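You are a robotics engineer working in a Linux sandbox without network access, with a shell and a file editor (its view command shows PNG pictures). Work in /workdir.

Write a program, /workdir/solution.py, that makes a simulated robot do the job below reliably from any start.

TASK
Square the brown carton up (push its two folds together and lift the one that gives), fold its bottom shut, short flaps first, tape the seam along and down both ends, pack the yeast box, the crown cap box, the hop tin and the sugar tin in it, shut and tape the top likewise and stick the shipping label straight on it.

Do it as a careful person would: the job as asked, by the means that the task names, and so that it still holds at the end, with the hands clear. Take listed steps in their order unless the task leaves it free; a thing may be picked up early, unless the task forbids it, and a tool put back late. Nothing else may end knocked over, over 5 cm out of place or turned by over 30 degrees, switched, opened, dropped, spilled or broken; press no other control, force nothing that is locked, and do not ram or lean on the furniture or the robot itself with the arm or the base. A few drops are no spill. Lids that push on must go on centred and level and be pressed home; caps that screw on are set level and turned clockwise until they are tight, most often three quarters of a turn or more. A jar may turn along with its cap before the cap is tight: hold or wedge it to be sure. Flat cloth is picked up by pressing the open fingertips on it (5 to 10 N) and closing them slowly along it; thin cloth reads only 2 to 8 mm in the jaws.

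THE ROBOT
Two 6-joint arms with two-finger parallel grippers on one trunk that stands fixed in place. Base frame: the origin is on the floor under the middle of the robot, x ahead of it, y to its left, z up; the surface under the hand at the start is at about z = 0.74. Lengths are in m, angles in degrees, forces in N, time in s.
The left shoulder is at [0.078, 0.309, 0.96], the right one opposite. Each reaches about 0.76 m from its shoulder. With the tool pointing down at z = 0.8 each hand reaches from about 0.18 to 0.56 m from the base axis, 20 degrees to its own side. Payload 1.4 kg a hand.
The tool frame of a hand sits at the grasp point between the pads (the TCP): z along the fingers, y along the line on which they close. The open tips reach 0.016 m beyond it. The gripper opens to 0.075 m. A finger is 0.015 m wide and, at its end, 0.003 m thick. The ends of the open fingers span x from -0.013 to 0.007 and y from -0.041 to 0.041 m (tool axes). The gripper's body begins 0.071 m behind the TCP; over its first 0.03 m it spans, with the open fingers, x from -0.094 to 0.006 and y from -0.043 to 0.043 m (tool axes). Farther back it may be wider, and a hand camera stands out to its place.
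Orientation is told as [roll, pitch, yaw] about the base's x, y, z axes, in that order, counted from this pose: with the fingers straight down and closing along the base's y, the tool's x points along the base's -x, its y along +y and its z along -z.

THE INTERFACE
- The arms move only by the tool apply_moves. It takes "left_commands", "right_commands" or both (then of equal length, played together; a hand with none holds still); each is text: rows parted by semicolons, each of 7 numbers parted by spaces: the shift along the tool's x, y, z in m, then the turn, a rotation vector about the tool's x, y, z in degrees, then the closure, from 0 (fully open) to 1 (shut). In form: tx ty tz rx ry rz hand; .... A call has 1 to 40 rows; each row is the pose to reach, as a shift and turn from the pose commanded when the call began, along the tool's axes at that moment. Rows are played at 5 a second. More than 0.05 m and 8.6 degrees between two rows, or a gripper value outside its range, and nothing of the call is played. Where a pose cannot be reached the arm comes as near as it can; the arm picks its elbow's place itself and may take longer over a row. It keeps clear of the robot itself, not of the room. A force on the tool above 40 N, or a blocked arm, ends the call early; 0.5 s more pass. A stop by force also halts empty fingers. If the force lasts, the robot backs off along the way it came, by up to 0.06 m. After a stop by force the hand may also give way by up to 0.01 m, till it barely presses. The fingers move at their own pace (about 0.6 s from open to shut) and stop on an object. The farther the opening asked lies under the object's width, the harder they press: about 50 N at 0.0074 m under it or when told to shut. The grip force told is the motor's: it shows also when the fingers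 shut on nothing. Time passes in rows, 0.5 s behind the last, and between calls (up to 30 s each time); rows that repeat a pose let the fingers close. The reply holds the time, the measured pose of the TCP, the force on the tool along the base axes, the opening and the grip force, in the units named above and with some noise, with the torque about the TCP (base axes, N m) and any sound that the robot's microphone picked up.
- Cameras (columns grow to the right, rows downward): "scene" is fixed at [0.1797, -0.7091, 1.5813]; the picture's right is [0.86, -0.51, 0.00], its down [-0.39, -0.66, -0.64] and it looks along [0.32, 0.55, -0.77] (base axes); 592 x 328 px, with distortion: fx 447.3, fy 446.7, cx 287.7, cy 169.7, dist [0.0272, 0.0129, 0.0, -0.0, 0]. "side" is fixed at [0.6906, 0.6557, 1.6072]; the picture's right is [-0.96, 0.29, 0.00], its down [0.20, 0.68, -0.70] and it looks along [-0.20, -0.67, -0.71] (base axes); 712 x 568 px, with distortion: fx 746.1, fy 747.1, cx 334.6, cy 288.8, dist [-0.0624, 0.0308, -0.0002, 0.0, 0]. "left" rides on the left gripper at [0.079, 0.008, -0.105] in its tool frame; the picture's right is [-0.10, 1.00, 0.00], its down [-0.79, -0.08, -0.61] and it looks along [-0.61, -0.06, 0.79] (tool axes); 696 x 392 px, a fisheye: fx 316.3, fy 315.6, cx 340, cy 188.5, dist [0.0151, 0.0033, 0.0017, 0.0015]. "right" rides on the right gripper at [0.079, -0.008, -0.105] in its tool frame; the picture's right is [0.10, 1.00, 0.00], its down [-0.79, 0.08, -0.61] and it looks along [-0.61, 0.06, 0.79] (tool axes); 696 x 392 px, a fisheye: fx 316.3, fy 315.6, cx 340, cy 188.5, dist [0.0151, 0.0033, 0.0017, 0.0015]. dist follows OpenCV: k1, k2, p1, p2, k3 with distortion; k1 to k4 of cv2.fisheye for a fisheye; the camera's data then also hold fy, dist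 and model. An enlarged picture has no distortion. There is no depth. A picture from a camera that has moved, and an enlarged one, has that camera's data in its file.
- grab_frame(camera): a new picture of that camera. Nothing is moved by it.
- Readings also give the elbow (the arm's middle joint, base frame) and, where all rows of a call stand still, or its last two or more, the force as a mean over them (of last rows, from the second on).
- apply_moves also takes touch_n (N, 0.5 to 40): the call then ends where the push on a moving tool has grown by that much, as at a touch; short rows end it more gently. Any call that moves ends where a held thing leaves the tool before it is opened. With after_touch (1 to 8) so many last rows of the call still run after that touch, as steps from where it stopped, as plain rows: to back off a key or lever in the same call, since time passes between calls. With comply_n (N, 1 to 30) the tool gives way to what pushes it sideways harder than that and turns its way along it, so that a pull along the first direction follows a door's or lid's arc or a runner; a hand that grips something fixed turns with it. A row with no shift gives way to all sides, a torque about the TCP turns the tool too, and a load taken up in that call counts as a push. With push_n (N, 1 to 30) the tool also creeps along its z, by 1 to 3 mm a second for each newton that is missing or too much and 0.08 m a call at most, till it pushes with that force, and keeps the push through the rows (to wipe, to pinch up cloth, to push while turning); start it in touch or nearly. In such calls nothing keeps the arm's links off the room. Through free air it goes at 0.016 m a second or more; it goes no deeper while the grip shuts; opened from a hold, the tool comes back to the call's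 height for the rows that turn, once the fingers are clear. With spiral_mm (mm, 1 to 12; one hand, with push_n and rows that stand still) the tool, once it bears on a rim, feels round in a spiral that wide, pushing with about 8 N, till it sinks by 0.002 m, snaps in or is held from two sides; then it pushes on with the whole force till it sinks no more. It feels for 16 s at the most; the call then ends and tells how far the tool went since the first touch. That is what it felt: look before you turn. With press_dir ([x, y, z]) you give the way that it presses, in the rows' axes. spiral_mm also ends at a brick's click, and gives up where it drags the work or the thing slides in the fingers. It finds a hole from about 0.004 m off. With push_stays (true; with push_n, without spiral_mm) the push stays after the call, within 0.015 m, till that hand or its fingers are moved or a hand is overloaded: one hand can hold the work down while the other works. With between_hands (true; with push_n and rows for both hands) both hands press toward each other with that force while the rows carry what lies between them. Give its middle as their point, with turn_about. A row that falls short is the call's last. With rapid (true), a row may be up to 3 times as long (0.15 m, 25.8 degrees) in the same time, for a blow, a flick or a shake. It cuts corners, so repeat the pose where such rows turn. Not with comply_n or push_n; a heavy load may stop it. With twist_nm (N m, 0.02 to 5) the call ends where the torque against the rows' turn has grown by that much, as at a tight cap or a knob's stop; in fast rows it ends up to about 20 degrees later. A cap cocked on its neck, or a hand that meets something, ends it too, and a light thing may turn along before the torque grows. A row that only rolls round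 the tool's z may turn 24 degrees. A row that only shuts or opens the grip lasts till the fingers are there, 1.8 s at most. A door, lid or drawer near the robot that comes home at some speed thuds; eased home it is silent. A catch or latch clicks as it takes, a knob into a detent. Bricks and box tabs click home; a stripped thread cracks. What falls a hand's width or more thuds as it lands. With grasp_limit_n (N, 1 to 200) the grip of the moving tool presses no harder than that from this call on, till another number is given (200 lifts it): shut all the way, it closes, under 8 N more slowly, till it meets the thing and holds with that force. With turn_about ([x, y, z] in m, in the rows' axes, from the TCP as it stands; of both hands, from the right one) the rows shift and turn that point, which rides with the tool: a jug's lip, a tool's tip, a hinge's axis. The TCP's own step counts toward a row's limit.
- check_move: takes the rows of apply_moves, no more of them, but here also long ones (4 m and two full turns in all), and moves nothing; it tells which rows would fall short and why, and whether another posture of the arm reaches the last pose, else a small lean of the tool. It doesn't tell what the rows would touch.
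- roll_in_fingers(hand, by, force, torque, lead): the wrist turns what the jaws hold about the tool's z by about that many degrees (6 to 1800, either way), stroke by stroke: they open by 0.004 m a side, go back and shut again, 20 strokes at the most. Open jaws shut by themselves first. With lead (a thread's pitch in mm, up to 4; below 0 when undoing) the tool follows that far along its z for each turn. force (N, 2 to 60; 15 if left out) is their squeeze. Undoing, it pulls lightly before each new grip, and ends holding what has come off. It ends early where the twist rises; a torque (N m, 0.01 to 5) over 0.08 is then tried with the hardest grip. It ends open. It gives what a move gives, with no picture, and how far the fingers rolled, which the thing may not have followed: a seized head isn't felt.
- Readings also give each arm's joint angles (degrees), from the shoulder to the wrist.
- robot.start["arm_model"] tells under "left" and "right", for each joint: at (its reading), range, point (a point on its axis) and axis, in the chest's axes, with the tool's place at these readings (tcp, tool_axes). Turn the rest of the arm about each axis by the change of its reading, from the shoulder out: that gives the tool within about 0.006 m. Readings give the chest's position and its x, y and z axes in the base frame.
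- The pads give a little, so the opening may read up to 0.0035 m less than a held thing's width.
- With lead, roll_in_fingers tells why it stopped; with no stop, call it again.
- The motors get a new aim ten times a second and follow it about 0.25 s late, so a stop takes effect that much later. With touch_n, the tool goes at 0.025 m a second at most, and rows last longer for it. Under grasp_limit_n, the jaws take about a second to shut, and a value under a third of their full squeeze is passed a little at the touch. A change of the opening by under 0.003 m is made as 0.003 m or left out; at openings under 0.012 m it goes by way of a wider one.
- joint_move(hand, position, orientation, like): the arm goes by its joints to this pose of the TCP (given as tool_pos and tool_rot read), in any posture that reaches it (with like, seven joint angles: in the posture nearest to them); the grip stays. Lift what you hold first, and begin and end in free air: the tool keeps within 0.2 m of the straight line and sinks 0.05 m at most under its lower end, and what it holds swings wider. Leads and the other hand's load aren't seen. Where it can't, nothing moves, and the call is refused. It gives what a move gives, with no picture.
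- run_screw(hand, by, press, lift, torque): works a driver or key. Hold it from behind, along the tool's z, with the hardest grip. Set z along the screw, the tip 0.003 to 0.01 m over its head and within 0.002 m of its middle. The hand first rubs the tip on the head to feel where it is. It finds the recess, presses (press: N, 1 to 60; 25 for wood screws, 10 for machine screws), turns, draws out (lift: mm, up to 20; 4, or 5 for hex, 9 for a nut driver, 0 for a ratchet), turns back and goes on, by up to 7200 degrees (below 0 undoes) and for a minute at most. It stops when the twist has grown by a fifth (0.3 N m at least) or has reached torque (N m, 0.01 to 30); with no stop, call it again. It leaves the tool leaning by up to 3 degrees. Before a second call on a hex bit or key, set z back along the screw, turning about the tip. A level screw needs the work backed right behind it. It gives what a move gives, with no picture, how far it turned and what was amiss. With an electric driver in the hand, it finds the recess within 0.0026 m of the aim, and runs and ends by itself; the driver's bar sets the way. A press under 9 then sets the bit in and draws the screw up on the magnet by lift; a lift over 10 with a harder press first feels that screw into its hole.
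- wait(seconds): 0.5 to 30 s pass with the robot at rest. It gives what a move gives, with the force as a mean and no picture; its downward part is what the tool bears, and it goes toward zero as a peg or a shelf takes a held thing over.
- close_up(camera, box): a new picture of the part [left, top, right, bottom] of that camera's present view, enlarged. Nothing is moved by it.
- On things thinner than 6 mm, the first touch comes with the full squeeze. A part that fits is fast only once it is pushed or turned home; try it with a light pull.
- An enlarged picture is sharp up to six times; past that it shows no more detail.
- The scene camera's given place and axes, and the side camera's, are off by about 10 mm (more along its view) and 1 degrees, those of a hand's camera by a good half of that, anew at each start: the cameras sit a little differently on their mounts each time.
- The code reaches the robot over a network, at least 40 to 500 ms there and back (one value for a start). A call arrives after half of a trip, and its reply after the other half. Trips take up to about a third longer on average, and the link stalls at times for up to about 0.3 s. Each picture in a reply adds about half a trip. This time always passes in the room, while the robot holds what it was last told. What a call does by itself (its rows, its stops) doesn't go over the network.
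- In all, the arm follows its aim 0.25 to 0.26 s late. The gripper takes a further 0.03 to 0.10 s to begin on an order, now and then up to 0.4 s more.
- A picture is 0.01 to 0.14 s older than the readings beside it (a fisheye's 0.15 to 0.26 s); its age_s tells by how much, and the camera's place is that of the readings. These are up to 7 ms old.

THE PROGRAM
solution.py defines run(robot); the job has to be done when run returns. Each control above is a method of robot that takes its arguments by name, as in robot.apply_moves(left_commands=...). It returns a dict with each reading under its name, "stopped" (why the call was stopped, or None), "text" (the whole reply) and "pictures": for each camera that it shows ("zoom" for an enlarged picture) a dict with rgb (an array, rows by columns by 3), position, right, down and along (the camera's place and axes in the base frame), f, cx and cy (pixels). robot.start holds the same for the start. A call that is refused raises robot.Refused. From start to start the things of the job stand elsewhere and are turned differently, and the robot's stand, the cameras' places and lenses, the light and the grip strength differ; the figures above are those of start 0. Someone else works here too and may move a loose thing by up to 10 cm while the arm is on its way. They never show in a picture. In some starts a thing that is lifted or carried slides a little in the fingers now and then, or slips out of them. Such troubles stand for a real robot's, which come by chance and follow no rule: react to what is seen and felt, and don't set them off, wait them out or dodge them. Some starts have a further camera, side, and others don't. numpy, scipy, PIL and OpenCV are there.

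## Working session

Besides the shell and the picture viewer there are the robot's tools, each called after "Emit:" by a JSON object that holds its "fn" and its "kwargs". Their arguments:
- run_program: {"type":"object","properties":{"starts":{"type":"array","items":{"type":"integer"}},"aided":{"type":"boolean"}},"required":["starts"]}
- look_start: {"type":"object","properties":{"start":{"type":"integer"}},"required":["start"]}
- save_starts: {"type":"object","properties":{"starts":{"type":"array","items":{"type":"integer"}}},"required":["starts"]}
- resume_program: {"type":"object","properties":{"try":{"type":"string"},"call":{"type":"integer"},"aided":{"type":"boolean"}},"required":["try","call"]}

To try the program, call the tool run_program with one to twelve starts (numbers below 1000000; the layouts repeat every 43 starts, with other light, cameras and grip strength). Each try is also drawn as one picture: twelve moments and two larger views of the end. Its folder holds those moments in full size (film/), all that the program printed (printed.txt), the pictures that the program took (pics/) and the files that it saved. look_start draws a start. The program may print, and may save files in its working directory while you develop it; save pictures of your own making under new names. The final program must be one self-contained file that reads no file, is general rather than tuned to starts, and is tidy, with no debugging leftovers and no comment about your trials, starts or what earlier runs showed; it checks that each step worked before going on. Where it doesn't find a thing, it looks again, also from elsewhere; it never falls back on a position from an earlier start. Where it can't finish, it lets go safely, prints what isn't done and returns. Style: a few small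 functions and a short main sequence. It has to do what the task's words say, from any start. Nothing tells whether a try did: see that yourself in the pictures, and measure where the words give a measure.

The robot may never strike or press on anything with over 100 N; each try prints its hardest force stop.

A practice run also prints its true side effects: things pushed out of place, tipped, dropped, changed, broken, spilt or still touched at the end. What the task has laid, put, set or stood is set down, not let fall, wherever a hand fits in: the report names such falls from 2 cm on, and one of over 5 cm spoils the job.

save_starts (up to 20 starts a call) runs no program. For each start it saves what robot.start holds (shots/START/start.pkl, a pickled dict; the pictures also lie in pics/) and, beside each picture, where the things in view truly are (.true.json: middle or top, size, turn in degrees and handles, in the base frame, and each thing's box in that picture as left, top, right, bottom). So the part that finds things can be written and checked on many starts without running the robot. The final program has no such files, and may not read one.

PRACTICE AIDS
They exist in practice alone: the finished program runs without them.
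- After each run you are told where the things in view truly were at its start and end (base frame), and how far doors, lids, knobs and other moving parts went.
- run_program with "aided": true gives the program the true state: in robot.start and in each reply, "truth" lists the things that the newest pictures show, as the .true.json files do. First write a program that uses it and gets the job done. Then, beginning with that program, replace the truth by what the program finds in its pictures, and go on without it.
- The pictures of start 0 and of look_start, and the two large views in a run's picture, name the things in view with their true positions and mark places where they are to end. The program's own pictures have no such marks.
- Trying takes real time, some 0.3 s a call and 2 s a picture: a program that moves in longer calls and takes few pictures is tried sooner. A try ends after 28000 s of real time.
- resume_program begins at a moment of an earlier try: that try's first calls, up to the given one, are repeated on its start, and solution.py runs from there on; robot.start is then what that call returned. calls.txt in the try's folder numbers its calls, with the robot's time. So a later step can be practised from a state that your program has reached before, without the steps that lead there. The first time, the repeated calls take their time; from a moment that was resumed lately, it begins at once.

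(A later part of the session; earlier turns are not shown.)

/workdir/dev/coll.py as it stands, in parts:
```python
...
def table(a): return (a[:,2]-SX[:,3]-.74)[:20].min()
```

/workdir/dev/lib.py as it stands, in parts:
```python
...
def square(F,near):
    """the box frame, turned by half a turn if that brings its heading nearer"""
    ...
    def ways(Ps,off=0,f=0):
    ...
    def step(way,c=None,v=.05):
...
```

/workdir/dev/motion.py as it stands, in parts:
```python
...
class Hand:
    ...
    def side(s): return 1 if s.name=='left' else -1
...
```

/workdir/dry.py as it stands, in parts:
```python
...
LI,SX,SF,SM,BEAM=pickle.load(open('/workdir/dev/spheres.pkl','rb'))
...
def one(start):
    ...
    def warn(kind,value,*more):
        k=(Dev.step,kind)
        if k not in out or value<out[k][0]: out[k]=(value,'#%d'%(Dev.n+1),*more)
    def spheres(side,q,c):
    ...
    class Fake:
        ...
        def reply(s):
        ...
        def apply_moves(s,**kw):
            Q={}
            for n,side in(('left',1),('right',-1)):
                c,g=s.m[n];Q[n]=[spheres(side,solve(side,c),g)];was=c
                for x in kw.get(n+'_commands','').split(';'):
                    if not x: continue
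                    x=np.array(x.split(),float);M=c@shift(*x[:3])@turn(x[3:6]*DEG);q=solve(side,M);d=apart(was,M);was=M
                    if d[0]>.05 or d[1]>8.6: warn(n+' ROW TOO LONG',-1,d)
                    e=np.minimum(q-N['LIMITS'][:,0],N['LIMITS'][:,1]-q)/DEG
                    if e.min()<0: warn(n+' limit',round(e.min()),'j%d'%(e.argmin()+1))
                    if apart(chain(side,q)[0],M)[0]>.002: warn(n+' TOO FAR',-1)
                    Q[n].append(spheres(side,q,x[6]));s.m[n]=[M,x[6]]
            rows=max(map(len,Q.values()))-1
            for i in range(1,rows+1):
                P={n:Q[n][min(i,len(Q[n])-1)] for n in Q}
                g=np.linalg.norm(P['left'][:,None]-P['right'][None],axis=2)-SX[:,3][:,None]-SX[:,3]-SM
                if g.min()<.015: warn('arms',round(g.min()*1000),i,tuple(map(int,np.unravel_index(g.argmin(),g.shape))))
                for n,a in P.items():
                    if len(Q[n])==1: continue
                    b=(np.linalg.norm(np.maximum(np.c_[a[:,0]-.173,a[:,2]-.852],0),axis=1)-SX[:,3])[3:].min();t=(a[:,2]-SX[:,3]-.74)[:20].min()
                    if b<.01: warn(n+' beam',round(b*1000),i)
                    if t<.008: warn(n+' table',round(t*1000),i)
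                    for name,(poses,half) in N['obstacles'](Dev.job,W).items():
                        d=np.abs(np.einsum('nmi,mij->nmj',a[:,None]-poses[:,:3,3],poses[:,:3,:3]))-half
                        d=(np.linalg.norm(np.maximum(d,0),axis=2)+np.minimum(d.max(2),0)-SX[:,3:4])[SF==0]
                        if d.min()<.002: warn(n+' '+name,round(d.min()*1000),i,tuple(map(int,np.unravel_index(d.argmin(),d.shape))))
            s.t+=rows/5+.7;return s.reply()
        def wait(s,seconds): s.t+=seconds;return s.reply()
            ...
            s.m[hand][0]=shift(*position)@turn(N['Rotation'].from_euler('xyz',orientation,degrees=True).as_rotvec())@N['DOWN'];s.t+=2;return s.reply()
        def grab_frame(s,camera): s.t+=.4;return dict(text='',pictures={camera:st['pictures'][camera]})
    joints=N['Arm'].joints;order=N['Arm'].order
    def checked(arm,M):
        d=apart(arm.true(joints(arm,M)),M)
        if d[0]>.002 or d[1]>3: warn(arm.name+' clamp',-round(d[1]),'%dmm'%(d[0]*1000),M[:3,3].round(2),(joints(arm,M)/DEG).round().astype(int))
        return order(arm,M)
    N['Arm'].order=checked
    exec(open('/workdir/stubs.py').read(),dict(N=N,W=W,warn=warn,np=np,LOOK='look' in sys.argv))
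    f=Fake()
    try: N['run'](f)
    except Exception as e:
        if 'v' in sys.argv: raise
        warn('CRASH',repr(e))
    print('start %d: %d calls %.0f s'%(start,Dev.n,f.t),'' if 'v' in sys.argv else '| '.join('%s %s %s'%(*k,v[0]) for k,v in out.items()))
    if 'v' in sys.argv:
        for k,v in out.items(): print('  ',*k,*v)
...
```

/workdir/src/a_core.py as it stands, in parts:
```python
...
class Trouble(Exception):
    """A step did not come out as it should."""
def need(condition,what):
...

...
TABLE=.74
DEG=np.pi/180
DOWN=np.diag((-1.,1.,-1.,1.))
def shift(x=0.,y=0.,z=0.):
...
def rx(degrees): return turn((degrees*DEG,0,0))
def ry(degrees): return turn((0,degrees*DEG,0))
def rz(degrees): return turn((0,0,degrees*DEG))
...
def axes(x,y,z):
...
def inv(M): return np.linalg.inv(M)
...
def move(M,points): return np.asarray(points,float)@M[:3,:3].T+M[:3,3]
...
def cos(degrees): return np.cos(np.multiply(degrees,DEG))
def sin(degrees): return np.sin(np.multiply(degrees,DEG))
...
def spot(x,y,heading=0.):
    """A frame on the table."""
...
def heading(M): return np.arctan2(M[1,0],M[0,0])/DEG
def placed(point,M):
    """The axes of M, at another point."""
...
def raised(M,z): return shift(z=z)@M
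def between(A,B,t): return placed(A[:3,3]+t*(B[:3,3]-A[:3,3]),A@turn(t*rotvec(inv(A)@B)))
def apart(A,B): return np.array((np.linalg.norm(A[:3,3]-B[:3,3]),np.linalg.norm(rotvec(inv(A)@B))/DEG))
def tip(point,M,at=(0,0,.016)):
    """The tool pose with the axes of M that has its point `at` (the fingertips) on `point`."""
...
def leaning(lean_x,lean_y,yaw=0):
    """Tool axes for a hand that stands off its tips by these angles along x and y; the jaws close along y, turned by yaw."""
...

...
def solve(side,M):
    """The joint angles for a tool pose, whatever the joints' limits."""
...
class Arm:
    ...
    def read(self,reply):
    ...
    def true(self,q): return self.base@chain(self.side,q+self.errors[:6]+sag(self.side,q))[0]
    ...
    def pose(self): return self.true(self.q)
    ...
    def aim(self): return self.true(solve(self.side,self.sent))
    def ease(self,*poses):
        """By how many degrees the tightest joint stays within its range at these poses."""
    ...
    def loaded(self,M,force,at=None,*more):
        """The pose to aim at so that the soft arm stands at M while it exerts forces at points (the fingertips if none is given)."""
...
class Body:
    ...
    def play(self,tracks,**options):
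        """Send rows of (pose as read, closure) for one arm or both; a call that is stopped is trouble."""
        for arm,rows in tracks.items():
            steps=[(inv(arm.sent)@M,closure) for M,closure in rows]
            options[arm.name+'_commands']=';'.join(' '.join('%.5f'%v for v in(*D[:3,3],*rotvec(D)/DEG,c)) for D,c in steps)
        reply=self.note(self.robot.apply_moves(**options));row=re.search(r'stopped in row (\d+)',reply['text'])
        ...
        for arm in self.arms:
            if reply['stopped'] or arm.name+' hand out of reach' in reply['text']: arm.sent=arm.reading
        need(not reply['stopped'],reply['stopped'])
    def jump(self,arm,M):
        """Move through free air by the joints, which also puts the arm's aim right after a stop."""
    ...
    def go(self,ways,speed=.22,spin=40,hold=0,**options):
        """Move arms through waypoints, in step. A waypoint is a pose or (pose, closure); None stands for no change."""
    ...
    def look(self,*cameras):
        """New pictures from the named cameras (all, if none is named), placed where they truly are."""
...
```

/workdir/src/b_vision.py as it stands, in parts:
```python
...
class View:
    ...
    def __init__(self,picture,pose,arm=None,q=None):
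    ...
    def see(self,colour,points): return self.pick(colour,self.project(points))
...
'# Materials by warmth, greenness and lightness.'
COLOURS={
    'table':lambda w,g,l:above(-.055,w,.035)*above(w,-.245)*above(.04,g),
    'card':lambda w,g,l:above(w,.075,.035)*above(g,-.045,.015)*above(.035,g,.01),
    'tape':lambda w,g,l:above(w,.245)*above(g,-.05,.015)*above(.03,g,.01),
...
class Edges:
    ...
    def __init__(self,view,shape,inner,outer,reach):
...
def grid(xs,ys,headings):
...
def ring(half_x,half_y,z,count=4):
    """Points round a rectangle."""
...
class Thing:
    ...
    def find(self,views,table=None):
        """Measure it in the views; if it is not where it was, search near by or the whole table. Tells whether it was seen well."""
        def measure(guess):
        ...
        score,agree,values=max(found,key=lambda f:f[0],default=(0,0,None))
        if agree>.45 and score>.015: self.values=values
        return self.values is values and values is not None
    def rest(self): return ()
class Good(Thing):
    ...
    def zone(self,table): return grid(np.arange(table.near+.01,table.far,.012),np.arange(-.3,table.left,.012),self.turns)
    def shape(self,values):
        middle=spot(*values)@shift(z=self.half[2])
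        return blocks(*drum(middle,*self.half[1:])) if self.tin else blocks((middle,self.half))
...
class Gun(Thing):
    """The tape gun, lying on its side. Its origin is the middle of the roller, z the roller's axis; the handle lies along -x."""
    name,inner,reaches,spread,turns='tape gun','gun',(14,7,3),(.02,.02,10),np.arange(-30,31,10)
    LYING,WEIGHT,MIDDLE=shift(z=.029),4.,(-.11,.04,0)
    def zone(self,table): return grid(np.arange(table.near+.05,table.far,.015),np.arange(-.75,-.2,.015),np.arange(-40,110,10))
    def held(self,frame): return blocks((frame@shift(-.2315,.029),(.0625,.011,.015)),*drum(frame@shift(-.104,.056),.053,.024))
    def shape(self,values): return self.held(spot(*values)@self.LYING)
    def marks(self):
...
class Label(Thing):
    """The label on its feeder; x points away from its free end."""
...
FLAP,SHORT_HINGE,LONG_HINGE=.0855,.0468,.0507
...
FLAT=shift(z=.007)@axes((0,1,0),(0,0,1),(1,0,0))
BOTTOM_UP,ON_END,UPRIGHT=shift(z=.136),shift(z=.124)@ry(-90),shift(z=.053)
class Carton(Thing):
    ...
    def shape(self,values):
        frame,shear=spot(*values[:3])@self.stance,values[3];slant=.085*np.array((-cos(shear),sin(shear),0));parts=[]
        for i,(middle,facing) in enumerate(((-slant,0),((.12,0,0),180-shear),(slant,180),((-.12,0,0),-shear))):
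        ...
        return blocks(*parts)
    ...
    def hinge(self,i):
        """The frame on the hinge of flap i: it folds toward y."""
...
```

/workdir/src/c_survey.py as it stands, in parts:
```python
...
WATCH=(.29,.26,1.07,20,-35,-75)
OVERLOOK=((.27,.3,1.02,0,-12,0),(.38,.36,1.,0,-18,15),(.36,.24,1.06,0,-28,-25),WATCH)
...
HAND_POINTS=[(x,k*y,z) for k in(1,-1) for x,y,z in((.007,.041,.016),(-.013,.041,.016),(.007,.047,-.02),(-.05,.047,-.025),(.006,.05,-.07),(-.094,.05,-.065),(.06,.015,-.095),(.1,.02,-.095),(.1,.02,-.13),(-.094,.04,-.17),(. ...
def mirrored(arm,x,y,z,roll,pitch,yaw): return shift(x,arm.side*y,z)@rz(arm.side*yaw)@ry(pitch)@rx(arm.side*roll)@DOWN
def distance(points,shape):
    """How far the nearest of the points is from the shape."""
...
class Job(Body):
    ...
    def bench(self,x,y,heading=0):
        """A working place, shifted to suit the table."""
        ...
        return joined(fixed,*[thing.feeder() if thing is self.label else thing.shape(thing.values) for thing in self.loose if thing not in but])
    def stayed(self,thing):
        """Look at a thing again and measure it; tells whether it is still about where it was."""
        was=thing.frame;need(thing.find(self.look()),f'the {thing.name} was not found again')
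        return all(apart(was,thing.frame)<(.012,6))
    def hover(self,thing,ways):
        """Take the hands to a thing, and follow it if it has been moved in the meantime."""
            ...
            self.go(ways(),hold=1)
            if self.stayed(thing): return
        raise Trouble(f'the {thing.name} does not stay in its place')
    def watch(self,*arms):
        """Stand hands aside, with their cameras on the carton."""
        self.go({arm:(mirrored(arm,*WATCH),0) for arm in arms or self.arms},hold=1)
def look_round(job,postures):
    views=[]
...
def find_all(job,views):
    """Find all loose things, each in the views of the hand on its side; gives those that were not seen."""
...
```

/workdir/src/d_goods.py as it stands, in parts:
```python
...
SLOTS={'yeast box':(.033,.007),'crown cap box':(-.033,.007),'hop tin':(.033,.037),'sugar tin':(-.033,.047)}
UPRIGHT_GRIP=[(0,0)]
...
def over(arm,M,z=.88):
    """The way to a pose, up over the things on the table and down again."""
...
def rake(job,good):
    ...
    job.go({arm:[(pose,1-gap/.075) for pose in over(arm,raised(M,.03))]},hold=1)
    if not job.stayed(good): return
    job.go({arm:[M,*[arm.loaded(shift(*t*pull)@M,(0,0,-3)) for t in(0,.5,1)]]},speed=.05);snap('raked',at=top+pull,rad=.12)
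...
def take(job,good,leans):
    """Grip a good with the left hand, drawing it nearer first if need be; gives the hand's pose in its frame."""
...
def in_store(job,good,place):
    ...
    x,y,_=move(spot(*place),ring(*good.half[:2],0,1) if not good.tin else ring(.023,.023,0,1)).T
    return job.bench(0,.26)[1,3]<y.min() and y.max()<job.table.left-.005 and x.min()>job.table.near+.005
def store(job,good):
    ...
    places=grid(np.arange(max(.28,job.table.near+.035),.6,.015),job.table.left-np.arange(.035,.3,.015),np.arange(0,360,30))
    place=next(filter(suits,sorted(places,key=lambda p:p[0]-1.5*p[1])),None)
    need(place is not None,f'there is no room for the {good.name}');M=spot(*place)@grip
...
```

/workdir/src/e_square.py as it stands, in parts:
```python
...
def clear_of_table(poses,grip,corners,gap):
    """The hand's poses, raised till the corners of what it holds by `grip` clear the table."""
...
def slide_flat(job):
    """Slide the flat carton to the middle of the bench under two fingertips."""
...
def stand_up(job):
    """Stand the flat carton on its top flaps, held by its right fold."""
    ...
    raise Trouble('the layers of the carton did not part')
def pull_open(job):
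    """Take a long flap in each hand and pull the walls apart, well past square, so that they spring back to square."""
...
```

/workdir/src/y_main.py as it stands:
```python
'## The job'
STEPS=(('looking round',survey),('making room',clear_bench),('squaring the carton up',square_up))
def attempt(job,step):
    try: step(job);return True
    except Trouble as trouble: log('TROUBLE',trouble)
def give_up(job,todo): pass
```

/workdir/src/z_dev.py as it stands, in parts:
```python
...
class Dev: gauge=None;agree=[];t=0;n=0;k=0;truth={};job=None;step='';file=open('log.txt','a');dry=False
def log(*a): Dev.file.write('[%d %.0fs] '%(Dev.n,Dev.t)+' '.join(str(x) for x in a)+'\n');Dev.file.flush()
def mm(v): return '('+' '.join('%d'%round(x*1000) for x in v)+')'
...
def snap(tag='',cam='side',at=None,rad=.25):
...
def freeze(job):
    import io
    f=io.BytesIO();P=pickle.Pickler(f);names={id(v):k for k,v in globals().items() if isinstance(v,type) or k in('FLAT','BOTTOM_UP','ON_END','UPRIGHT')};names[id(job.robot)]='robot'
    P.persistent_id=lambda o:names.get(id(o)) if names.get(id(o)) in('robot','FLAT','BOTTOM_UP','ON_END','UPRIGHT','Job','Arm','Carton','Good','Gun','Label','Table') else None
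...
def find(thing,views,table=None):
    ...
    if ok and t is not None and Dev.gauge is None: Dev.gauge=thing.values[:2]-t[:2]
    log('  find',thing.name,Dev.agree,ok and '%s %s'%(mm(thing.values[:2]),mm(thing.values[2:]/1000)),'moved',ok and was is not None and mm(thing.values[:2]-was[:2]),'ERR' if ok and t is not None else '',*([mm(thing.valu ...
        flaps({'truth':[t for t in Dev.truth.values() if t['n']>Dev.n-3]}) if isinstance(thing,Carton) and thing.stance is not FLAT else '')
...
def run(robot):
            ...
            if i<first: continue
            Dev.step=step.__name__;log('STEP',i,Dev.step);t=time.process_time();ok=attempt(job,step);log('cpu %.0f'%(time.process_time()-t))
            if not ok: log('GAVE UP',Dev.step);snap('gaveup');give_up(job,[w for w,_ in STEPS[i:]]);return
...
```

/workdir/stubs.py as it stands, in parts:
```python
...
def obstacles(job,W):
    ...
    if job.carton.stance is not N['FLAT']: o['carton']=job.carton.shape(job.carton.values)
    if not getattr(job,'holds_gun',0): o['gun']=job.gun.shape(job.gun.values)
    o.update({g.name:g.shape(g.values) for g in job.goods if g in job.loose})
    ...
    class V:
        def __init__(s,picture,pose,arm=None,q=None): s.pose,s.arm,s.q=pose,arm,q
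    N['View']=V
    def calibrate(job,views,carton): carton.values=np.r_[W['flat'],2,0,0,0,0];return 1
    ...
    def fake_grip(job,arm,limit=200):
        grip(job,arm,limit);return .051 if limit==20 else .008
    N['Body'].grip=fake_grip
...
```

```bash
cd /workdir && python3 - <<'E'
import re
def sub(f,a,b,n=1):
    s=open(f).read();assert a in s,(f,a);open(f,'w').write(s.replace(a,b) if n==0 else s.replace(a,b,n))
V='src/b_vision.py';C='src/c_survey.py';D='src/d_goods.py';S='src/e_square.py';A='src/a_core.py'
sub(V,"        if agree>.45 and score>.015: self.values=values\n        return self.values is values and values is not None",
"        if agree<.35 or score<.015: return 0\n        self.values=values;return agree")
sub(V,"Tells whether it was seen well.","Tells how well it was seen, 0 if not.")
sub(V,"COLOURS={\n","COLOURS={\n    'warmth':lambda w,g,l:w,\n")
sub(V,"BOTTOM_UP,ON_END,UPRIGHT=shift(z=.136),shift(z=.124)@ry(-90),shift(z=.053)","BOTTOM_UP,TOP_DOWN,ON_END,UPRIGHT=shift(z=.136),shift(z=.136)@ry(180),shift(z=.124)@ry(-90),shift(z=.053)")
sub(V,"    LYING,WEIGHT,MIDDLE=shift(z=.029),4.,(-.11,.04,0)\n","    LYING,WEIGHT,MIDDLE=shift(z=.029),4.,(-.11,.04,0)\n    grip=None\n")
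sub(C,'''    def stayed(self,thing):
        """Look at a thing again and measure it; tells whether it is still about where it was."""
        was=thing.frame;need(thing.find(self.look()),f'the {thing.name} was not found again')''','''    def stayed(self,thing,*cameras):
        """Look at a thing again, with the named cameras first, and measure it; tells whether it is still about where it was."""
        was=thing.frame;need(thing.find(self.look(*cameras)) or thing.find(self.look()),f'the {thing.name} was not found again')''')
sub(C,"def hover(self,thing,ways):","def hover(self,thing,ways,*cameras):")
sub(C,"if self.stayed(thing): return","if self.stayed(thing,*cameras): return")
sub(C,"""        self.go({arm:(mirrored(arm,*WATCH),0) for arm in arms or self.arms},hold=1)
""","""        ways={arm:(mirrored(arm,*WATCH),0) for arm in arms or self.arms}
        if any(apart(arm.aim,M)[0]>.01 for arm,(M,_) in ways.items()): self.go(ways,hold=1)
    def inspect(self):
        \"\"\"Stand both hands aside and measure the carton.\"\"\"
        self.watch();self.stayed(self.carton);return self.carton
""")
sub(D,"job.stayed(good)","job.stayed(good,'left')",0)
sub(D,"y.max()<job.table.left-.005","y.max()<job.table.left-.012")
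sub(D,"key=lambda p:p[0]-1.5*p[1]","key=lambda p:p[0]+1.5*abs(p[1]-.46)")
sub(A,"need(not reply['stopped'],reply['stopped'])","need(not reply['stopped'] or 'touch_n' in options,reply['stopped'])")
sub(A,'a call that is stopped is trouble.','a stop that was not asked for is trouble.')
s=open(S).read();s=s[:s.index('def pull_open')]+'''def part_layers(job):
    """Take one long flap of the flat, standing carton in each hand."""
    left,right,frame=job.left,job.right,job.carton.frame
    def edge(arm,along,up,lean): return frame@tip((arm.side*along,arm.side*.004,.2715+up),leaning(arm.side*lean,0,180))
    job.go({left:[(edge(left,.145,.03,25),.3),edge(left,.065,.02,25)]});strip(job,left,edge(left,.065,0,25))
    job.go({right:[(None,.5),None,edge(right,.185,-.025,45),edge(right,.065,-.006,30)]},speed=.12);strip(job,right,edge(right,.065,0,30))
    job.carton.values[3]=180
def take_walls(job):
    """Take one long flap of the open carton in each hand."""
    carton=job.carton;x,y=carton.slant(carton.values[3])[:2]
    grips={arm:carton.frame@tip(arm.side*np.array((x+.04,y+.002,0))+(0,0,.24),leaning(arm.side*27,0,180)) for arm in job.arms}
    job.go({arm:[(raised(M,.05),.3),M] for arm,M in grips.items()},hold=1);job.go({arm:(None,1) for arm in job.arms},hold=2)
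    need(all(.001<arm.gap<.006 for arm in job.arms),'a long flap was missed')
def pull_walls(job,shear):
    """With a long flap in each hand, shear the carton that far, let the creases set, and let go at square."""
    carton=job.carton;frame,start=carton.frame,carton.values[3];grips={arm:inv(frame)@arm.aim for arm in job.arms}
    def held(arm,angle):
        return frame@shift(y=-.0001*(start-angle))@rz(.2*max(0,90-angle))@shift(*arm.side*(carton.slant(angle)-carton.slant(start)))@grips[arm]
    job.go({arm:[held(arm,angle) for angle in np.linspace(start,shear,14)[1:]] for arm in job.arms},speed=.12);job.wait(20)
    job.go({arm:[held(arm,angle) for angle in np.linspace(shear,90,5)[1:]] for arm in job.arms},speed=.12,hold=1)
    job.go({arm:[(None,.5),None,raised(arm.aim@shift(z=-.03),.03)] for arm in job.arms})
    carton.values[:4]=*move(frame,(0,-.0001*(start-90),0))[:2],carton.values[2],90
def square_up(job):
    """Stand the carton bottom up and pull its walls past square, so far that they spring back to square."""
    carton,past=job.carton,45
    if carton.stance is FLAT: slide_flat(job);stand_up(job);part_layers(job)
    else: job.inspect();take_walls(job)
    for _ in range(3):
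        pull_walls(job,90-past);off=job.inspect().values[3]-90
        if abs(off)<4: return
        past=past+off if past*off>0 else 40*np.sign(off)
        take_walls(job)
    raise Trouble('the carton is not square')
'''
open(S,'w').write(s)
sub(V,"slant=.085*np.array((-cos(shear),sin(shear),0));parts=[]","slant=self.slant(shear);parts=[]")
sub(V,"    def shape(self,values):\n        frame,shear=",'    def slant(self,shear):\n        """The middle of the long wall on the +y side."""\n        return .085*np.array((-cos(shear),sin(shear),0))\n    def shape(self,values):\n        frame,shear=')
open('src/f_flaps.py','w').write('''\'## The flaps\'
def on_flap(hinge,M,angle): return tip(move(hinge,(0,.066*sin(angle),.066*cos(angle))),M,(0,0,.012))
def fold(job,hands,start,end,force,back,seconds=8):
    """Push two opposite flaps over with shut fingertips, in step, let the creases set and draw back.

    `hands` gives each arm's hinge and the axes of its tool; the axes may depend on the angle."""
    def at(arm,angle): hinge,M=hands[arm];return on_flap(hinge,M(angle) if callable(M) else M,angle)
    def outside(arm,up): return shift(*hands[arm][0][:3,:3]@(0,-.02,up))@at(arm,start)
    def push(arm,angle,newtons): return arm.loaded(at(arm,angle),newtons*hands[arm][0][:3,:3]@(0,cos(angle),-sin(angle)))
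    def reached(arm): return np.arctan2(*move(inv(hands[arm][0])@arm.pose,(0,0,.012))[1:])/DEG
    job.go({arm:[(outside(arm,.05),1),outside(arm,0),at(arm,start)] for arm in hands},grasp_limit_n=200);was,more=-99,0
    while more<5 and(behind:=[arm for arm in hands if reached(arm)<end-6]):
        now=np.mean([reached(arm) for arm in behind]);more+=1.5*(now-was<5);was=now;log('   fold',[round(reached(a)) for a in hands],more)
        job.go({arm:push(arm,min(now+22,end),force*np.clip((now+7-start)/35,.2,1)+more) for arm in behind},speed=.12,hold=1)
    least=min(map(reached,hands));job.wait(seconds);log('   folded',[round(reached(a)) for a in hands]);snap('fold')
    job.go({arm:[at(arm,angle) for angle in np.linspace(reached(arm),back,4)]+[raised(at(arm,back),.05)] for arm in hands},speed=.15)
    need(least>end-12,'a flap would not fold')
def splay_long_flaps(job):
    """Bend the long flaps a little outward, so that the short ones pass between them."""
    carton=job.inspect()
    hands={arm:(carton.hinge(1-arm.side)@rz(180),carton.frame@leaning(36*arm.side,0,90+90*arm.side)) for arm in job.arms}
    fold(job,hands,-20,35,4.5,-15,.5)
def fold_short_flaps(job):
    carton=job.inspect();frame=carton.frame
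    def steep(k): return lambda angle:frame@leaning(k*np.interp(angle,(100,150),(32,22)),0,90+90*k)
    fold(job,{arm:(carton.hinge(2-arm.side),steep(arm.side)) for arm in job.arms},-16,152,4.5,45);carton.values[[5,7]]=95
def turn_carton(job,goal):
    """Bring the open carton to a place, pinched by a long flap."""
    for _ in range(4):
        carton=job.inspect();start=carton.frame;lift=.002 if carton.stance is UPRIGHT else .02
        if all(apart(start,goal)<(.015,5)): return
        way=[raised(between(start,goal,t),lift) for t in np.linspace(0,1,5)]
        flaps=[inv(start)@carton.hinge(i)@rx(-carton.values[4+i]) for i in(0,2)]
        grips=[(arm,flap@tip((.02*np.sign(lean),0,.064),leaning(lean,0,yaw))) for arm in job.arms for flap in flaps for yaw in(0,180) for lean in range(-40,41,10)]
        arm,grip=max(grips,key=lambda g:g[0].ease(*[raised(F@g[1],z) for F in way[::2] for z in(0,.025)]));log('turn',arm.name,mm(grip[:3,3]),grip[:3,2])
        job.go({arm:[(raised(start@grip,.045),.4),start@grip]},hold=1);need(job.grip(arm)>.001,'a long flap was missed')
        job.go({arm:[F@grip for F in way]+[goal@grip]},speed=.1,spin=30,hold=1)
        job.go({arm:[(None,.4),None,raised(goal@grip,.045)]});carton.values[:3]=*goal[:2,3],heading(goal)%360
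    raise Trouble('the carton did not come to its place')
def fold_long_flaps(job):
    """Turn the seam toward the robot and crease the long flaps; they stay about half open."""
    turn_carton(job,job.bench(.44,.03,167));carton=job.carton
    hands={job.left:(carton.hinge(0),carton.frame@leaning(20,-32,180)),job.right:(carton.hinge(2),carton.frame@leaning(15,35,180))}
    fold(job,hands,min(carton.values[[4,6]])-10,86,7,20);carton.values[[4,6]]=53
    need(min(job.inspect().values[[4,6]])>35,'the long flaps did not stay folded')

'## Turning the carton over'
def lay_on_end(job):
    """Squeeze the long walls between both hands and lay the carton on its end, open toward the robot."""
    carton=job.carton;start,end=carton.frame@shift(z=.138),job.bench(.46,0)@shift(z=.124)@ry(90)
    def squeeze(poses,gap=0,force=0):
        def hand(arm,P):
            k=arm.side;M=ry(-65)@axes((0,-k*cos(68),sin(68)),(-k,0,0),(0,-k*sin(68),-cos(68)))
            return arm.loaded(P@tip((0,k*(.089+gap),0),M),P[:3,:3]@(0,-k*force,0)),.15 if arm is job.left else 1
        return {arm:[hand(arm,P) for P in poses] for arm in job.arms}
    job.go(squeeze([raised(start,.06)],.08));job.go(squeeze([start],.02));job.go(squeeze([start]),speed=.06);job.go(squeeze([start],0,11),speed=.06,hold=1)
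    way=clear_of_table([between(start,end,t) for t in np.linspace(0,1,10)],np.eye(4),[(x,0,z) for x in(-.124,.124) for z in(-.138,.051)],.015)
    job.go(squeeze(way+[end],0,11),speed=.1,spin=25,hold=1);snap('flip');job.go(squeeze([end]),speed=.06);job.go(squeeze([end],.05),speed=.1)
    job.go({arm:shift(-.03,.03*arm.side,.12)@arm.aim for arm in job.arms});carton.stance,carton.values[:3]=ON_END,(*end[:2,3],0)
def set_upright(job):
    """Pinch a long flap and swing the carton from its end on to its taped bottom."""
    arm,carton=job.left,job.carton;goal=job.bench(.39,.04,90);start=carton.frame@ON_END
    grip=shift(0,-.087,LONG_HINGE)@rx(-carton.values[4])@tip((.03,0,.056),ry(22)@DOWN)
    job.go({job.right:mirrored(job.right,.3,.33,.97,0,-25,0),arm:(start@shift(.025,0,.045)@grip,.3)},hold=1);job.go({arm:start@grip},speed=.1,hold=1)
    need(job.grip(arm)>.001,'a long flap was missed');corners=ring(.124,.089,-.053,1)+ring(.124,.089,.136,1)
    way=clear_of_table([between(start@grip,goal@UPRIGHT@grip,t) for t in np.linspace(0,1,13)],grip,corners,.02)
    job.go({arm:way},speed=.12,spin=30,hold=1);job.go({arm:goal@UPRIGHT@grip},speed=.05,hold=1)
    job.go({arm:[(None,.4),None,goal@UPRIGHT@shift(.02,0,.06)@grip]});carton.stance,carton.values[:3]=UPRIGHT,(*goal[:2,3],90)
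def turn_over(job):
    carton=job.carton
    if carton.stance is BOTTOM_UP: carton.stance,carton.other_flaps,carton.values[2:]=TOP_DOWN,90,(carton.values[2]-180,180-carton.values[3],0,0,0,0)
    if job.inspect().stance is TOP_DOWN: lay_on_end(job)
    if job.inspect().stance is ON_END: set_upright(job)
    turn_carton(job,job.bench(.39,.04,90))
''')
open('src/g_tape.py','w').write('''\'## The tape gun\'
\'# Two grips on the handle: one suits the gun where it lies at first, the other suits taping.\'
FETCHING_GRIP=shift(-.19,.029,-.006)@ry(-35)@DOWN
TAPING_GRIP=shift(-.188,.029,-.004)@ry(-15)@rz(180)@DOWN
def carrying(job,G,force=(0,0,0)):
    """The right hand's aim for the gun to be at G, its roller pushing with that force."""
    return job.right.loaded(G@job.gun.grip,force,G[:3,3],((0,0,Gun.WEIGHT),move(G,Gun.MIDDLE)))
def take_gun(job,grip):
    arm,gun=job.right,job.gun
    job.hover(gun,lambda:{arm:[(M,.2) for M in over(arm,raised(gun.frame@Gun.LYING@grip,.09))]},'right');G=gun.frame@Gun.LYING
    job.go({arm:[raised(G@grip,.03),G@grip]},speed=.08,hold=1);need(.015<job.grip(arm)<.028,'the handle of the tape gun was missed');gun.grip=grip
    snap('gripped','right');job.go({arm:[carrying(job,raised(G,z)) for z in(.01,.1)]},speed=.08,hold=1);snap('lifted','right')
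def lay_gun(job,place):
    arm,gun,G=job.right,job.gun,place@Gun.LYING;M=G@gun.grip
    job.go({arm:[carrying(job,raised(G,z)) for z in(.1,.02)]},hold=1);job.go({arm:[carrying(job,G),M]},speed=.05,hold=1)
    job.go({arm:[(None,.2),None,raised(M,.1)]},hold=1);gun.grip,gun.values=None,np.r_[place[:2,3],heading(place)];job.stayed(gun,'right')
def park_gun(job):
    """Lay the gun where the right hand can take it with either grip, clear of the work."""
    clutter=job.clutter(job.gun,job.carton);rim=((-.294,.018,0),(-.294,.04,0),(-.14,.095,0),(-.07,.1,0),(.012,.03,0),(.012,-.017,0))
    def room(place):
        G=spot(*place)@Gun.LYING;points=move(G,rim);hands=[G@grip for grip in(FETCHING_GRIP,TAPING_GRIP)]
        gaps=job.bench(0,-.225)[1,3]-points[:,1].max(),points[:,1].min()-job.gun_home[1,3]+.085,move(G,Gun.MIDDLE)[0]-job.table.near-.03
        return min(job.right.ease(*hands,*[raised(M,.1) for M in hands])/500,*gaps,distance(np.vstack([points,*[move(M,HAND_POINTS) for M in hands]]),clutter))
    place=max(grid(np.arange(.33,.56,.02),np.arange(-.46,-.24,.02),np.arange(30,91,7.5)),key=room);log('park',place,room(place))
    need(room(place)>0,'there is no room to turn the tape gun');take_gun(job,FETCHING_GRIP);lay_gun(job,spot(*place))
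def return_gun(job):
    if any(apart(job.gun.frame,job.gun_home)>(.02,10)): take_gun(job,FETCHING_GRIP);lay_gun(job,job.gun_home)
    need(all(apart(job.gun.frame,job.gun_home)<(.03,15)),'the tape gun is not back in its place')

'## Taping'
def over_seam(along,z,slope):
    """The gun in the carton's frame: its roller is at that place, and its handle rises at that slope."""
    return shift(along,0,z)@axes((-cos(slope),0,-sin(slope)),(-sin(slope),0,cos(slope)),(0,1,0))
def hold_shut(job):
    """Press both long flaps down with the open fingertips of the left hand."""
    arm,carton=job.left,job.carton
    def press(z,force): return arm.loaded(carton.frame@tip((.075,0,carton.height+z),leaning(35,0,180)),(0,0,-force))
    job.go({arm:[(press(.09,0),.05),press(.055,0)]},hold=1)
    job.go({arm:[(press(.04,4),.05),(press(.028,12),.25),(press(.014,14),.38),(press(0,17),.45)]},speed=.05,hold=2)
    carton.values[[4,6]]=90;job.stayed(carton,'left','scene')
def run_tape(job):
    """Lay one strip up the far end, along the seam and down the near end, and cut it."""
    left,right,F,H=job.left,job.right,job.carton.frame,job.carton.height;low=H-.044
    def gun(along,z,slope,ahead=0,down=0): return carrying(job,F@over_seam(along,z,slope),F[:3,:3]@(ahead,0,-down))
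    def roller(): return(inv(F)@right.pose@inv(job.gun.grip))[:3,3]
    def roll(*way,speed=.05,hold=1):
        job.heard=[];job.go({right:[gun(*point) for point in way]},speed=speed,hold=hold);log('   roller',mm(roller()-(0,0,H)),job.heard);return job.heard
    aside=shift(0,-.1,.02)@F@over_seam(-.17,H+.01,85);lying=job.gun.frame@Gun.LYING;halfway=placed((.45,-.22,TABLE+H+.075),between(lying,aside,.5))
    job.go({right:[carrying(job,halfway),carrying(job,aside),gun(-.165,H,85),gun(-.16,low,85)]},hold=1);snap('far','right');snap('far','left')
    roll((-.125,low,85));wall=roller()[0]
    heard=roll((wall,low,85,4),(wall,low,85,8),hold=2)+roll((wall,H,85,8))
    need(heard.count('rip')>1,'the tape did not stick to the far end')
    roll((wall,H,83),(wall-.005,H+.025,80),(-.1,H+.025,80),(-.1,H,80),speed=.08);top=roller()[2]
    roll((-.1,top,80,1,4),(-.09,top,80,1,8),(-.06,top,80,1,8),hold=2);snap('top')
    beside=F@tip((0,-.068,H),leaning(8,-18,180))
    job.go({left:[left.pose,shift(-.01,.01,.02)@left.pose]},speed=.08);job.go({left:(shift(*F[:3,:3]@(.06,-.02,.03))@beside,1)})
    job.go({left:[raised(beside,.02),beside,left.loaded(beside,(0,0,-14))]},speed=.1,hold=1)
    need('rip' in roll((.03,top,55,1,8),(.11,top,40,1,8),speed=.06),'the tape did not stick to the seam')
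    heard=roll((.115,top,38),(.15,top+.003,35),(.15,H-.012,35),speed=.08)+roll((.125,H-.012,35));wall=roller()[0]
    job.go({right:gun(wall,H-.015,35,-5),left:left.loaded(beside,F[:3,:3]@(3,0,-18))},speed=.06,hold=1)
    heard+=roll((wall,H-.02,35,-9),(wall,low,35,-9),speed=.04,hold=2);snap('near')
    for slope in(44,52,60):
        if 'snap' in roll((wall,low,slope,-8,1),speed=.04,hold=2): break
    job.go({right:[gun(.145,low,55),gun(.18,H+.04,55)],left:left.loaded(beside,(0,0,-15))},speed=.1)
    job.go({right:[carrying(job,F@shift(y=.16)@over_seam(.1,H+.06,55)),carrying(job,halfway)]})
    job.go({left:[left.pose,shift(0,.02,.05)@left.pose]})
def check_tape(job):
    """The seam and the near end have to be more orange than the card beside them."""
    carton=job.carton;F,H=carton.frame,carton.height
    job.go({job.left:(F@tip((.15,-.02,H+.07),leaning(30,-10,180)),0)},hold=1);job.stayed(carton,'left','scene');view,=job.look('left')
    strip=np.array([(x,0,H) for x in np.linspace(-.11,.11,8)]+[(.124,0,H-z) for z in(.012,.03)])
    middle,sides=([view.see('warmth',move(carton.frame,strip+(0,k*y,0))) for k in(1,-1)] for y in(.01,.045))
    log('tape',np.mean(middle,0)-np.mean(sides,0));need(min(np.mean(middle,0)-np.mean(sides,0))>.04,'the tape does not lie all along the seam')
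def tape_seam(job):
    if abs(job.gun.values[2]-heading(job.gun_home))<15: park_gun(job)
    job.inspect();hold_shut(job);take_gun(job,TAPING_GRIP);run_tape(job);lay_gun(job,job.gun.frame);check_tape(job)
''')
open('src/h_pack.py','w').write('''\'## Packing\'
def pack_one(job,good):
    """Lower a good into its slot between the standing flaps."""
    arm,carton=job.left,job.inspect();grip=take(job,good,UPRIGHT_GRIP);y,floor=SLOTS[good.name];height=grip[2,3]
    def at(x,y,z,pitch=0): return carton.frame@shift(x,y,z+height)@ry(pitch)@rz(180)@DOWN
    way=[at(-.015,0,.215,10),at(-.008,0,.17,5),at(0,y/2,.1),at(0,y,floor+.045)]
    job.go({arm:[raised(arm.aim,.07),at(.24,.02,.215,15),way[0]]},hold=1);job.go({arm:way[1:]},speed=.12,hold=1)
    need(arm.gap>.03,f'the {good.name} slipped');job.go({arm:at(0,y,floor+.001)},speed=.06,hold=2);job.loose.remove(good)
    job.go({arm:(None,1-(2*good.half[1]+.012)/.075)},hold=2,grasp_limit_n=200);job.go({arm:way[::-1]},speed=.15,hold=1);snap('packed','left')
def pack(job):
    for good in job.goods:
        if good in job.loose: pack_one(job,good)

'## The label'
def stick_label(job):
    """Peel the label off by its free end, lay it beside the tape, along the seam, and press it down."""
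    arm,label,carton=job.right,job.label,job.inspect();place=carton.frame@shift(0,-.044,carton.height)@rz(180)
    def pinch(frame,angles,x,z): return frame@tip((x,0,z),rz(angles[0])@ry(-angles[1])@rz(90)@DOWN)
    def comfort(angles): return min(10,arm.ease(pinch(label.frame,angles,-.04,Label.HEIGHT),pinch(place,angles,-.04,0),pinch(place,angles,-.09,.07)))-abs(angles[0])/5-abs(angles[1]-62)/2
    angles=max(((yaw,pitch) for yaw in range(-30,31,10) for pitch in(56,62,68)),key=comfort);log('label',angles,comfort(angles))
    def at_feeder(x,z): return pinch(label.frame,angles,x,Label.HEIGHT+z)
    def at_carton(x,z): return pinch(place,angles,x,z)
    def press(x,z,force=0): return arm.loaded(place@tip((x,0,z),rz(55)@ry(-10)@DOWN),(0,0,-force))
    job.go({job.left:mirrored(job.left,.33,.42,1.,0,-20,0)});job.hover(label,lambda:{arm:(at_feeder(-.11,.05),.55)},'right')
    job.go({arm:[at_feeder(-.08,0),at_feeder(-.04,0)]},speed=.06,hold=1);snap('pinch',at=label.frame[:3,3]+(0,0,.07),rad=.12);log('gap',job.grip(arm))
    job.go({arm:[at_feeder(-.06,.012),at_feeder(-.1,.06)]},speed=.04)
    job.go({arm:[at_feeder(-.14,.14),at_carton(-.02,.1),at_carton(-.02,.08)]},hold=1);snap('hanging','right')
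    job.go({arm:[at_carton(*point) for point in((-.02,.05),(-.03,.035),(-.038,.012),(-.038,-.005))]},speed=.04,hold=2)
    job.go({arm:[at_carton(-.038,.012),(at_carton(-.038,.016),.85)]},speed=.04,hold=3)
    job.go({arm:[at_carton(-.07,.025),at_carton(-.09,.07)]},speed=.04);job.go({arm:(press(.02,.06),1)})
    for x in(.02,-.04):
        job.go({arm:[press(x,.03),press(x,0),press(x,0,8)]},speed=.07,hold=2);job.go({arm:[press(x,0),press(x,.03)]},speed=.1)
    job.go({arm:press(-.04,.08)});job.watch()
''')
open('src/y_main.py','w').write('''\'## The job\'
STEPS=(('looking round',survey),('making room',clear_bench),('squaring the carton up',square_up),
    ('opening the long bottom flaps out',splay_long_flaps),('folding the short bottom flaps',fold_short_flaps),('folding the long bottom flaps',fold_long_flaps),('taping the bottom',tape_seam),
    ('turning the carton over',turn_over),('opening the long top flaps out',splay_long_flaps),('packing',pack),
    ('folding the short top flaps',fold_short_flaps),('folding the long top flaps',fold_long_flaps),('taping the top',tape_seam),
    ('putting the tape gun back',return_gun),('sticking the label on',stick_label))
def let_go(job):
    """Set down whatever the hands hold, and stand them aside."""
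    if job.gun.grip is not None and job.right.gap>.012: lay_gun(job,job.gun.frame)
    job.gun.grip=None
    for arm in job.arms:
        if arm.closure==1 and arm.gap>.02: job.go({arm:raised(arm.aim,TABLE+.01-arm.aim[2,3])},touch_n=10)
    job.go({arm:[(arm.pose,min(arm.closure,max(0,.8-arm.gap/.075))),None] for arm in job.arms},speed=.1,hold=1,grasp_limit_n=200)
    job.go({arm:[M,raised(M,max(.02,1.04-M[2,3]))] for arm in job.arms for M in [raised(arm.aim@shift(z=-.03),.02)]},speed=.12)
    for arm in job.arms: job.jump(arm,mirrored(arm,*WATCH))
def recover(job):
    let_go(job)
    if job.gun_home is not None: find_all(job,look_round(job,OVERLOOK))
def attempt(job,step,tries=3):
    """Do a step; after trouble, let go, look round and begin it again."""
    for again in range(tries):
        try:
            if again: recover(job)
            step(job);return True
        except Trouble as trouble: log('TROUBLE',trouble);snap('trouble')
    return False
def give_up(job,todo): pass
''')
Z='src/z_dev.py'
sub(Z,"'BOTTOM_UP',","'BOTTOM_UP','TOP_DOWN',",0)
sub(Z,"log('  find',thing.name,Dev.agree,","log('  find',thing.name,Dev.agree[:1] if ok and len(Dev.agree)>1 else Dev.agree,'%.2f'%ok,")
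sub('stubs.py',"if not getattr(job,'holds_gun',0):","if job.gun.grip is None:")
sub('stubs.py',"return .051 if limit==20 else .008","return .051 if limit==20 else .02 if N['Dev'].step in('tape_seam','return_gun') else .008")
sub('stubs.py',"def __init__(s,picture,pose,arm=None,q=None): s.pose,s.arm,s.q=pose,arm,q","def __init__(s,picture,pose,arm=None,q=None): s.pose,s.arm,s.q=pose,arm,q\n        def see(s,c,p): return np.zeros(len(p))")
sub('dry.py',"            s.t+=rows/5+.7;return s.reply()","""                if Dev.job.gun.grip is not None:
                    G=Dev.job.right.true(solve(-1,TR['right'][min(i,len(TR['right'])-1)]))@inv(Dev.job.gun.grip);pts=move(G,[(-.104+.053*np.cos(a),.056+.053*np.sin(a),z) for a in np.arange(0,6.3,.5) for z in(-.024,.024)]+[(-.294,.029,0),(-.25,.029,0)])
                    for name,shape in N['obstacles'](Dev.job,W).items():
                        d=N['distance'](pts,shape)
                        if d<.01: warn('gun-'+name,round(d*1000),i)
                    g=(np.linalg.norm(P['left'][:,None]-pts[None],axis=2)-SX[:,3:4]).min()
                    if g<.01: warn('gun-left',round(g*1000),i)
            s.t+=rows/5+.7;return s.reply()""")
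sub('dry.py',"            Q={}\n","            Q={};TR={n:[s.m[n][0]] for n in s.m}\n")
sub('dry.py',"Q[n].append(spheres(side,q,x[6]));","Q[n].append(spheres(side,q,x[6]));TR[n].append(M);")
sub('dry.py',"k=(Dev.step,kind)","k=('%d%s'%(Dev.i,Dev.step[:6]),kind)")
sub(Z,"Dev.step=step.__name__;","Dev.step=step.__name__;Dev.i=i;")
E
python3 mk.py; python3 dry.py 12 v
```

```text
start 12: 379 calls 712 s 
   1clear_ store hop t 49,46,0 #36
   2square right table 0 #55 1
   3splay_ arms 5 #87 6 (14, 14)
   3splay_ left clamp -4 #91 0mm [ 0.51 -0.    0.98] [ 28  58  20  78  58 -55]
   4fold_s left carton -21 #104 1 (11, 4)
   4fold_s right carton -18 #104 1 (9, 10)
   5fold_l left carton -13 #121 3 (15, 1)
   5fold_l right carton -16 #123 1 (13, 7)
   6tape_s left carton -13 #143 15 (14, 7)
   7turn_o left clamp -4 #192 0mm [0.43 0.18 0.99] [-8 37 88 86 25 81]
   7turn_o right clamp -4 #192 0mm [ 0.43 -0.18  0.99] [-8 37 88 86 25 81]
   8splay_ arms -4 #211 7 (14, 14)
   9pack arms 9 #217 1 (29, 29)
   9pack left carton -2 #240 4 (10, 1)
   10fold_s left carton -21 #281 1 (11, 4)
   10fold_s right carton -19 #281 1 (9, 10)
   11fold_l left carton -14 #298 3 (15, 1)
   11fold_l right carton -12 #300 1 (18, 7)
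   12tape_s left carton -14 #310 16 (14, 7)
   12tape_s gun-carton 6 #321 7
```

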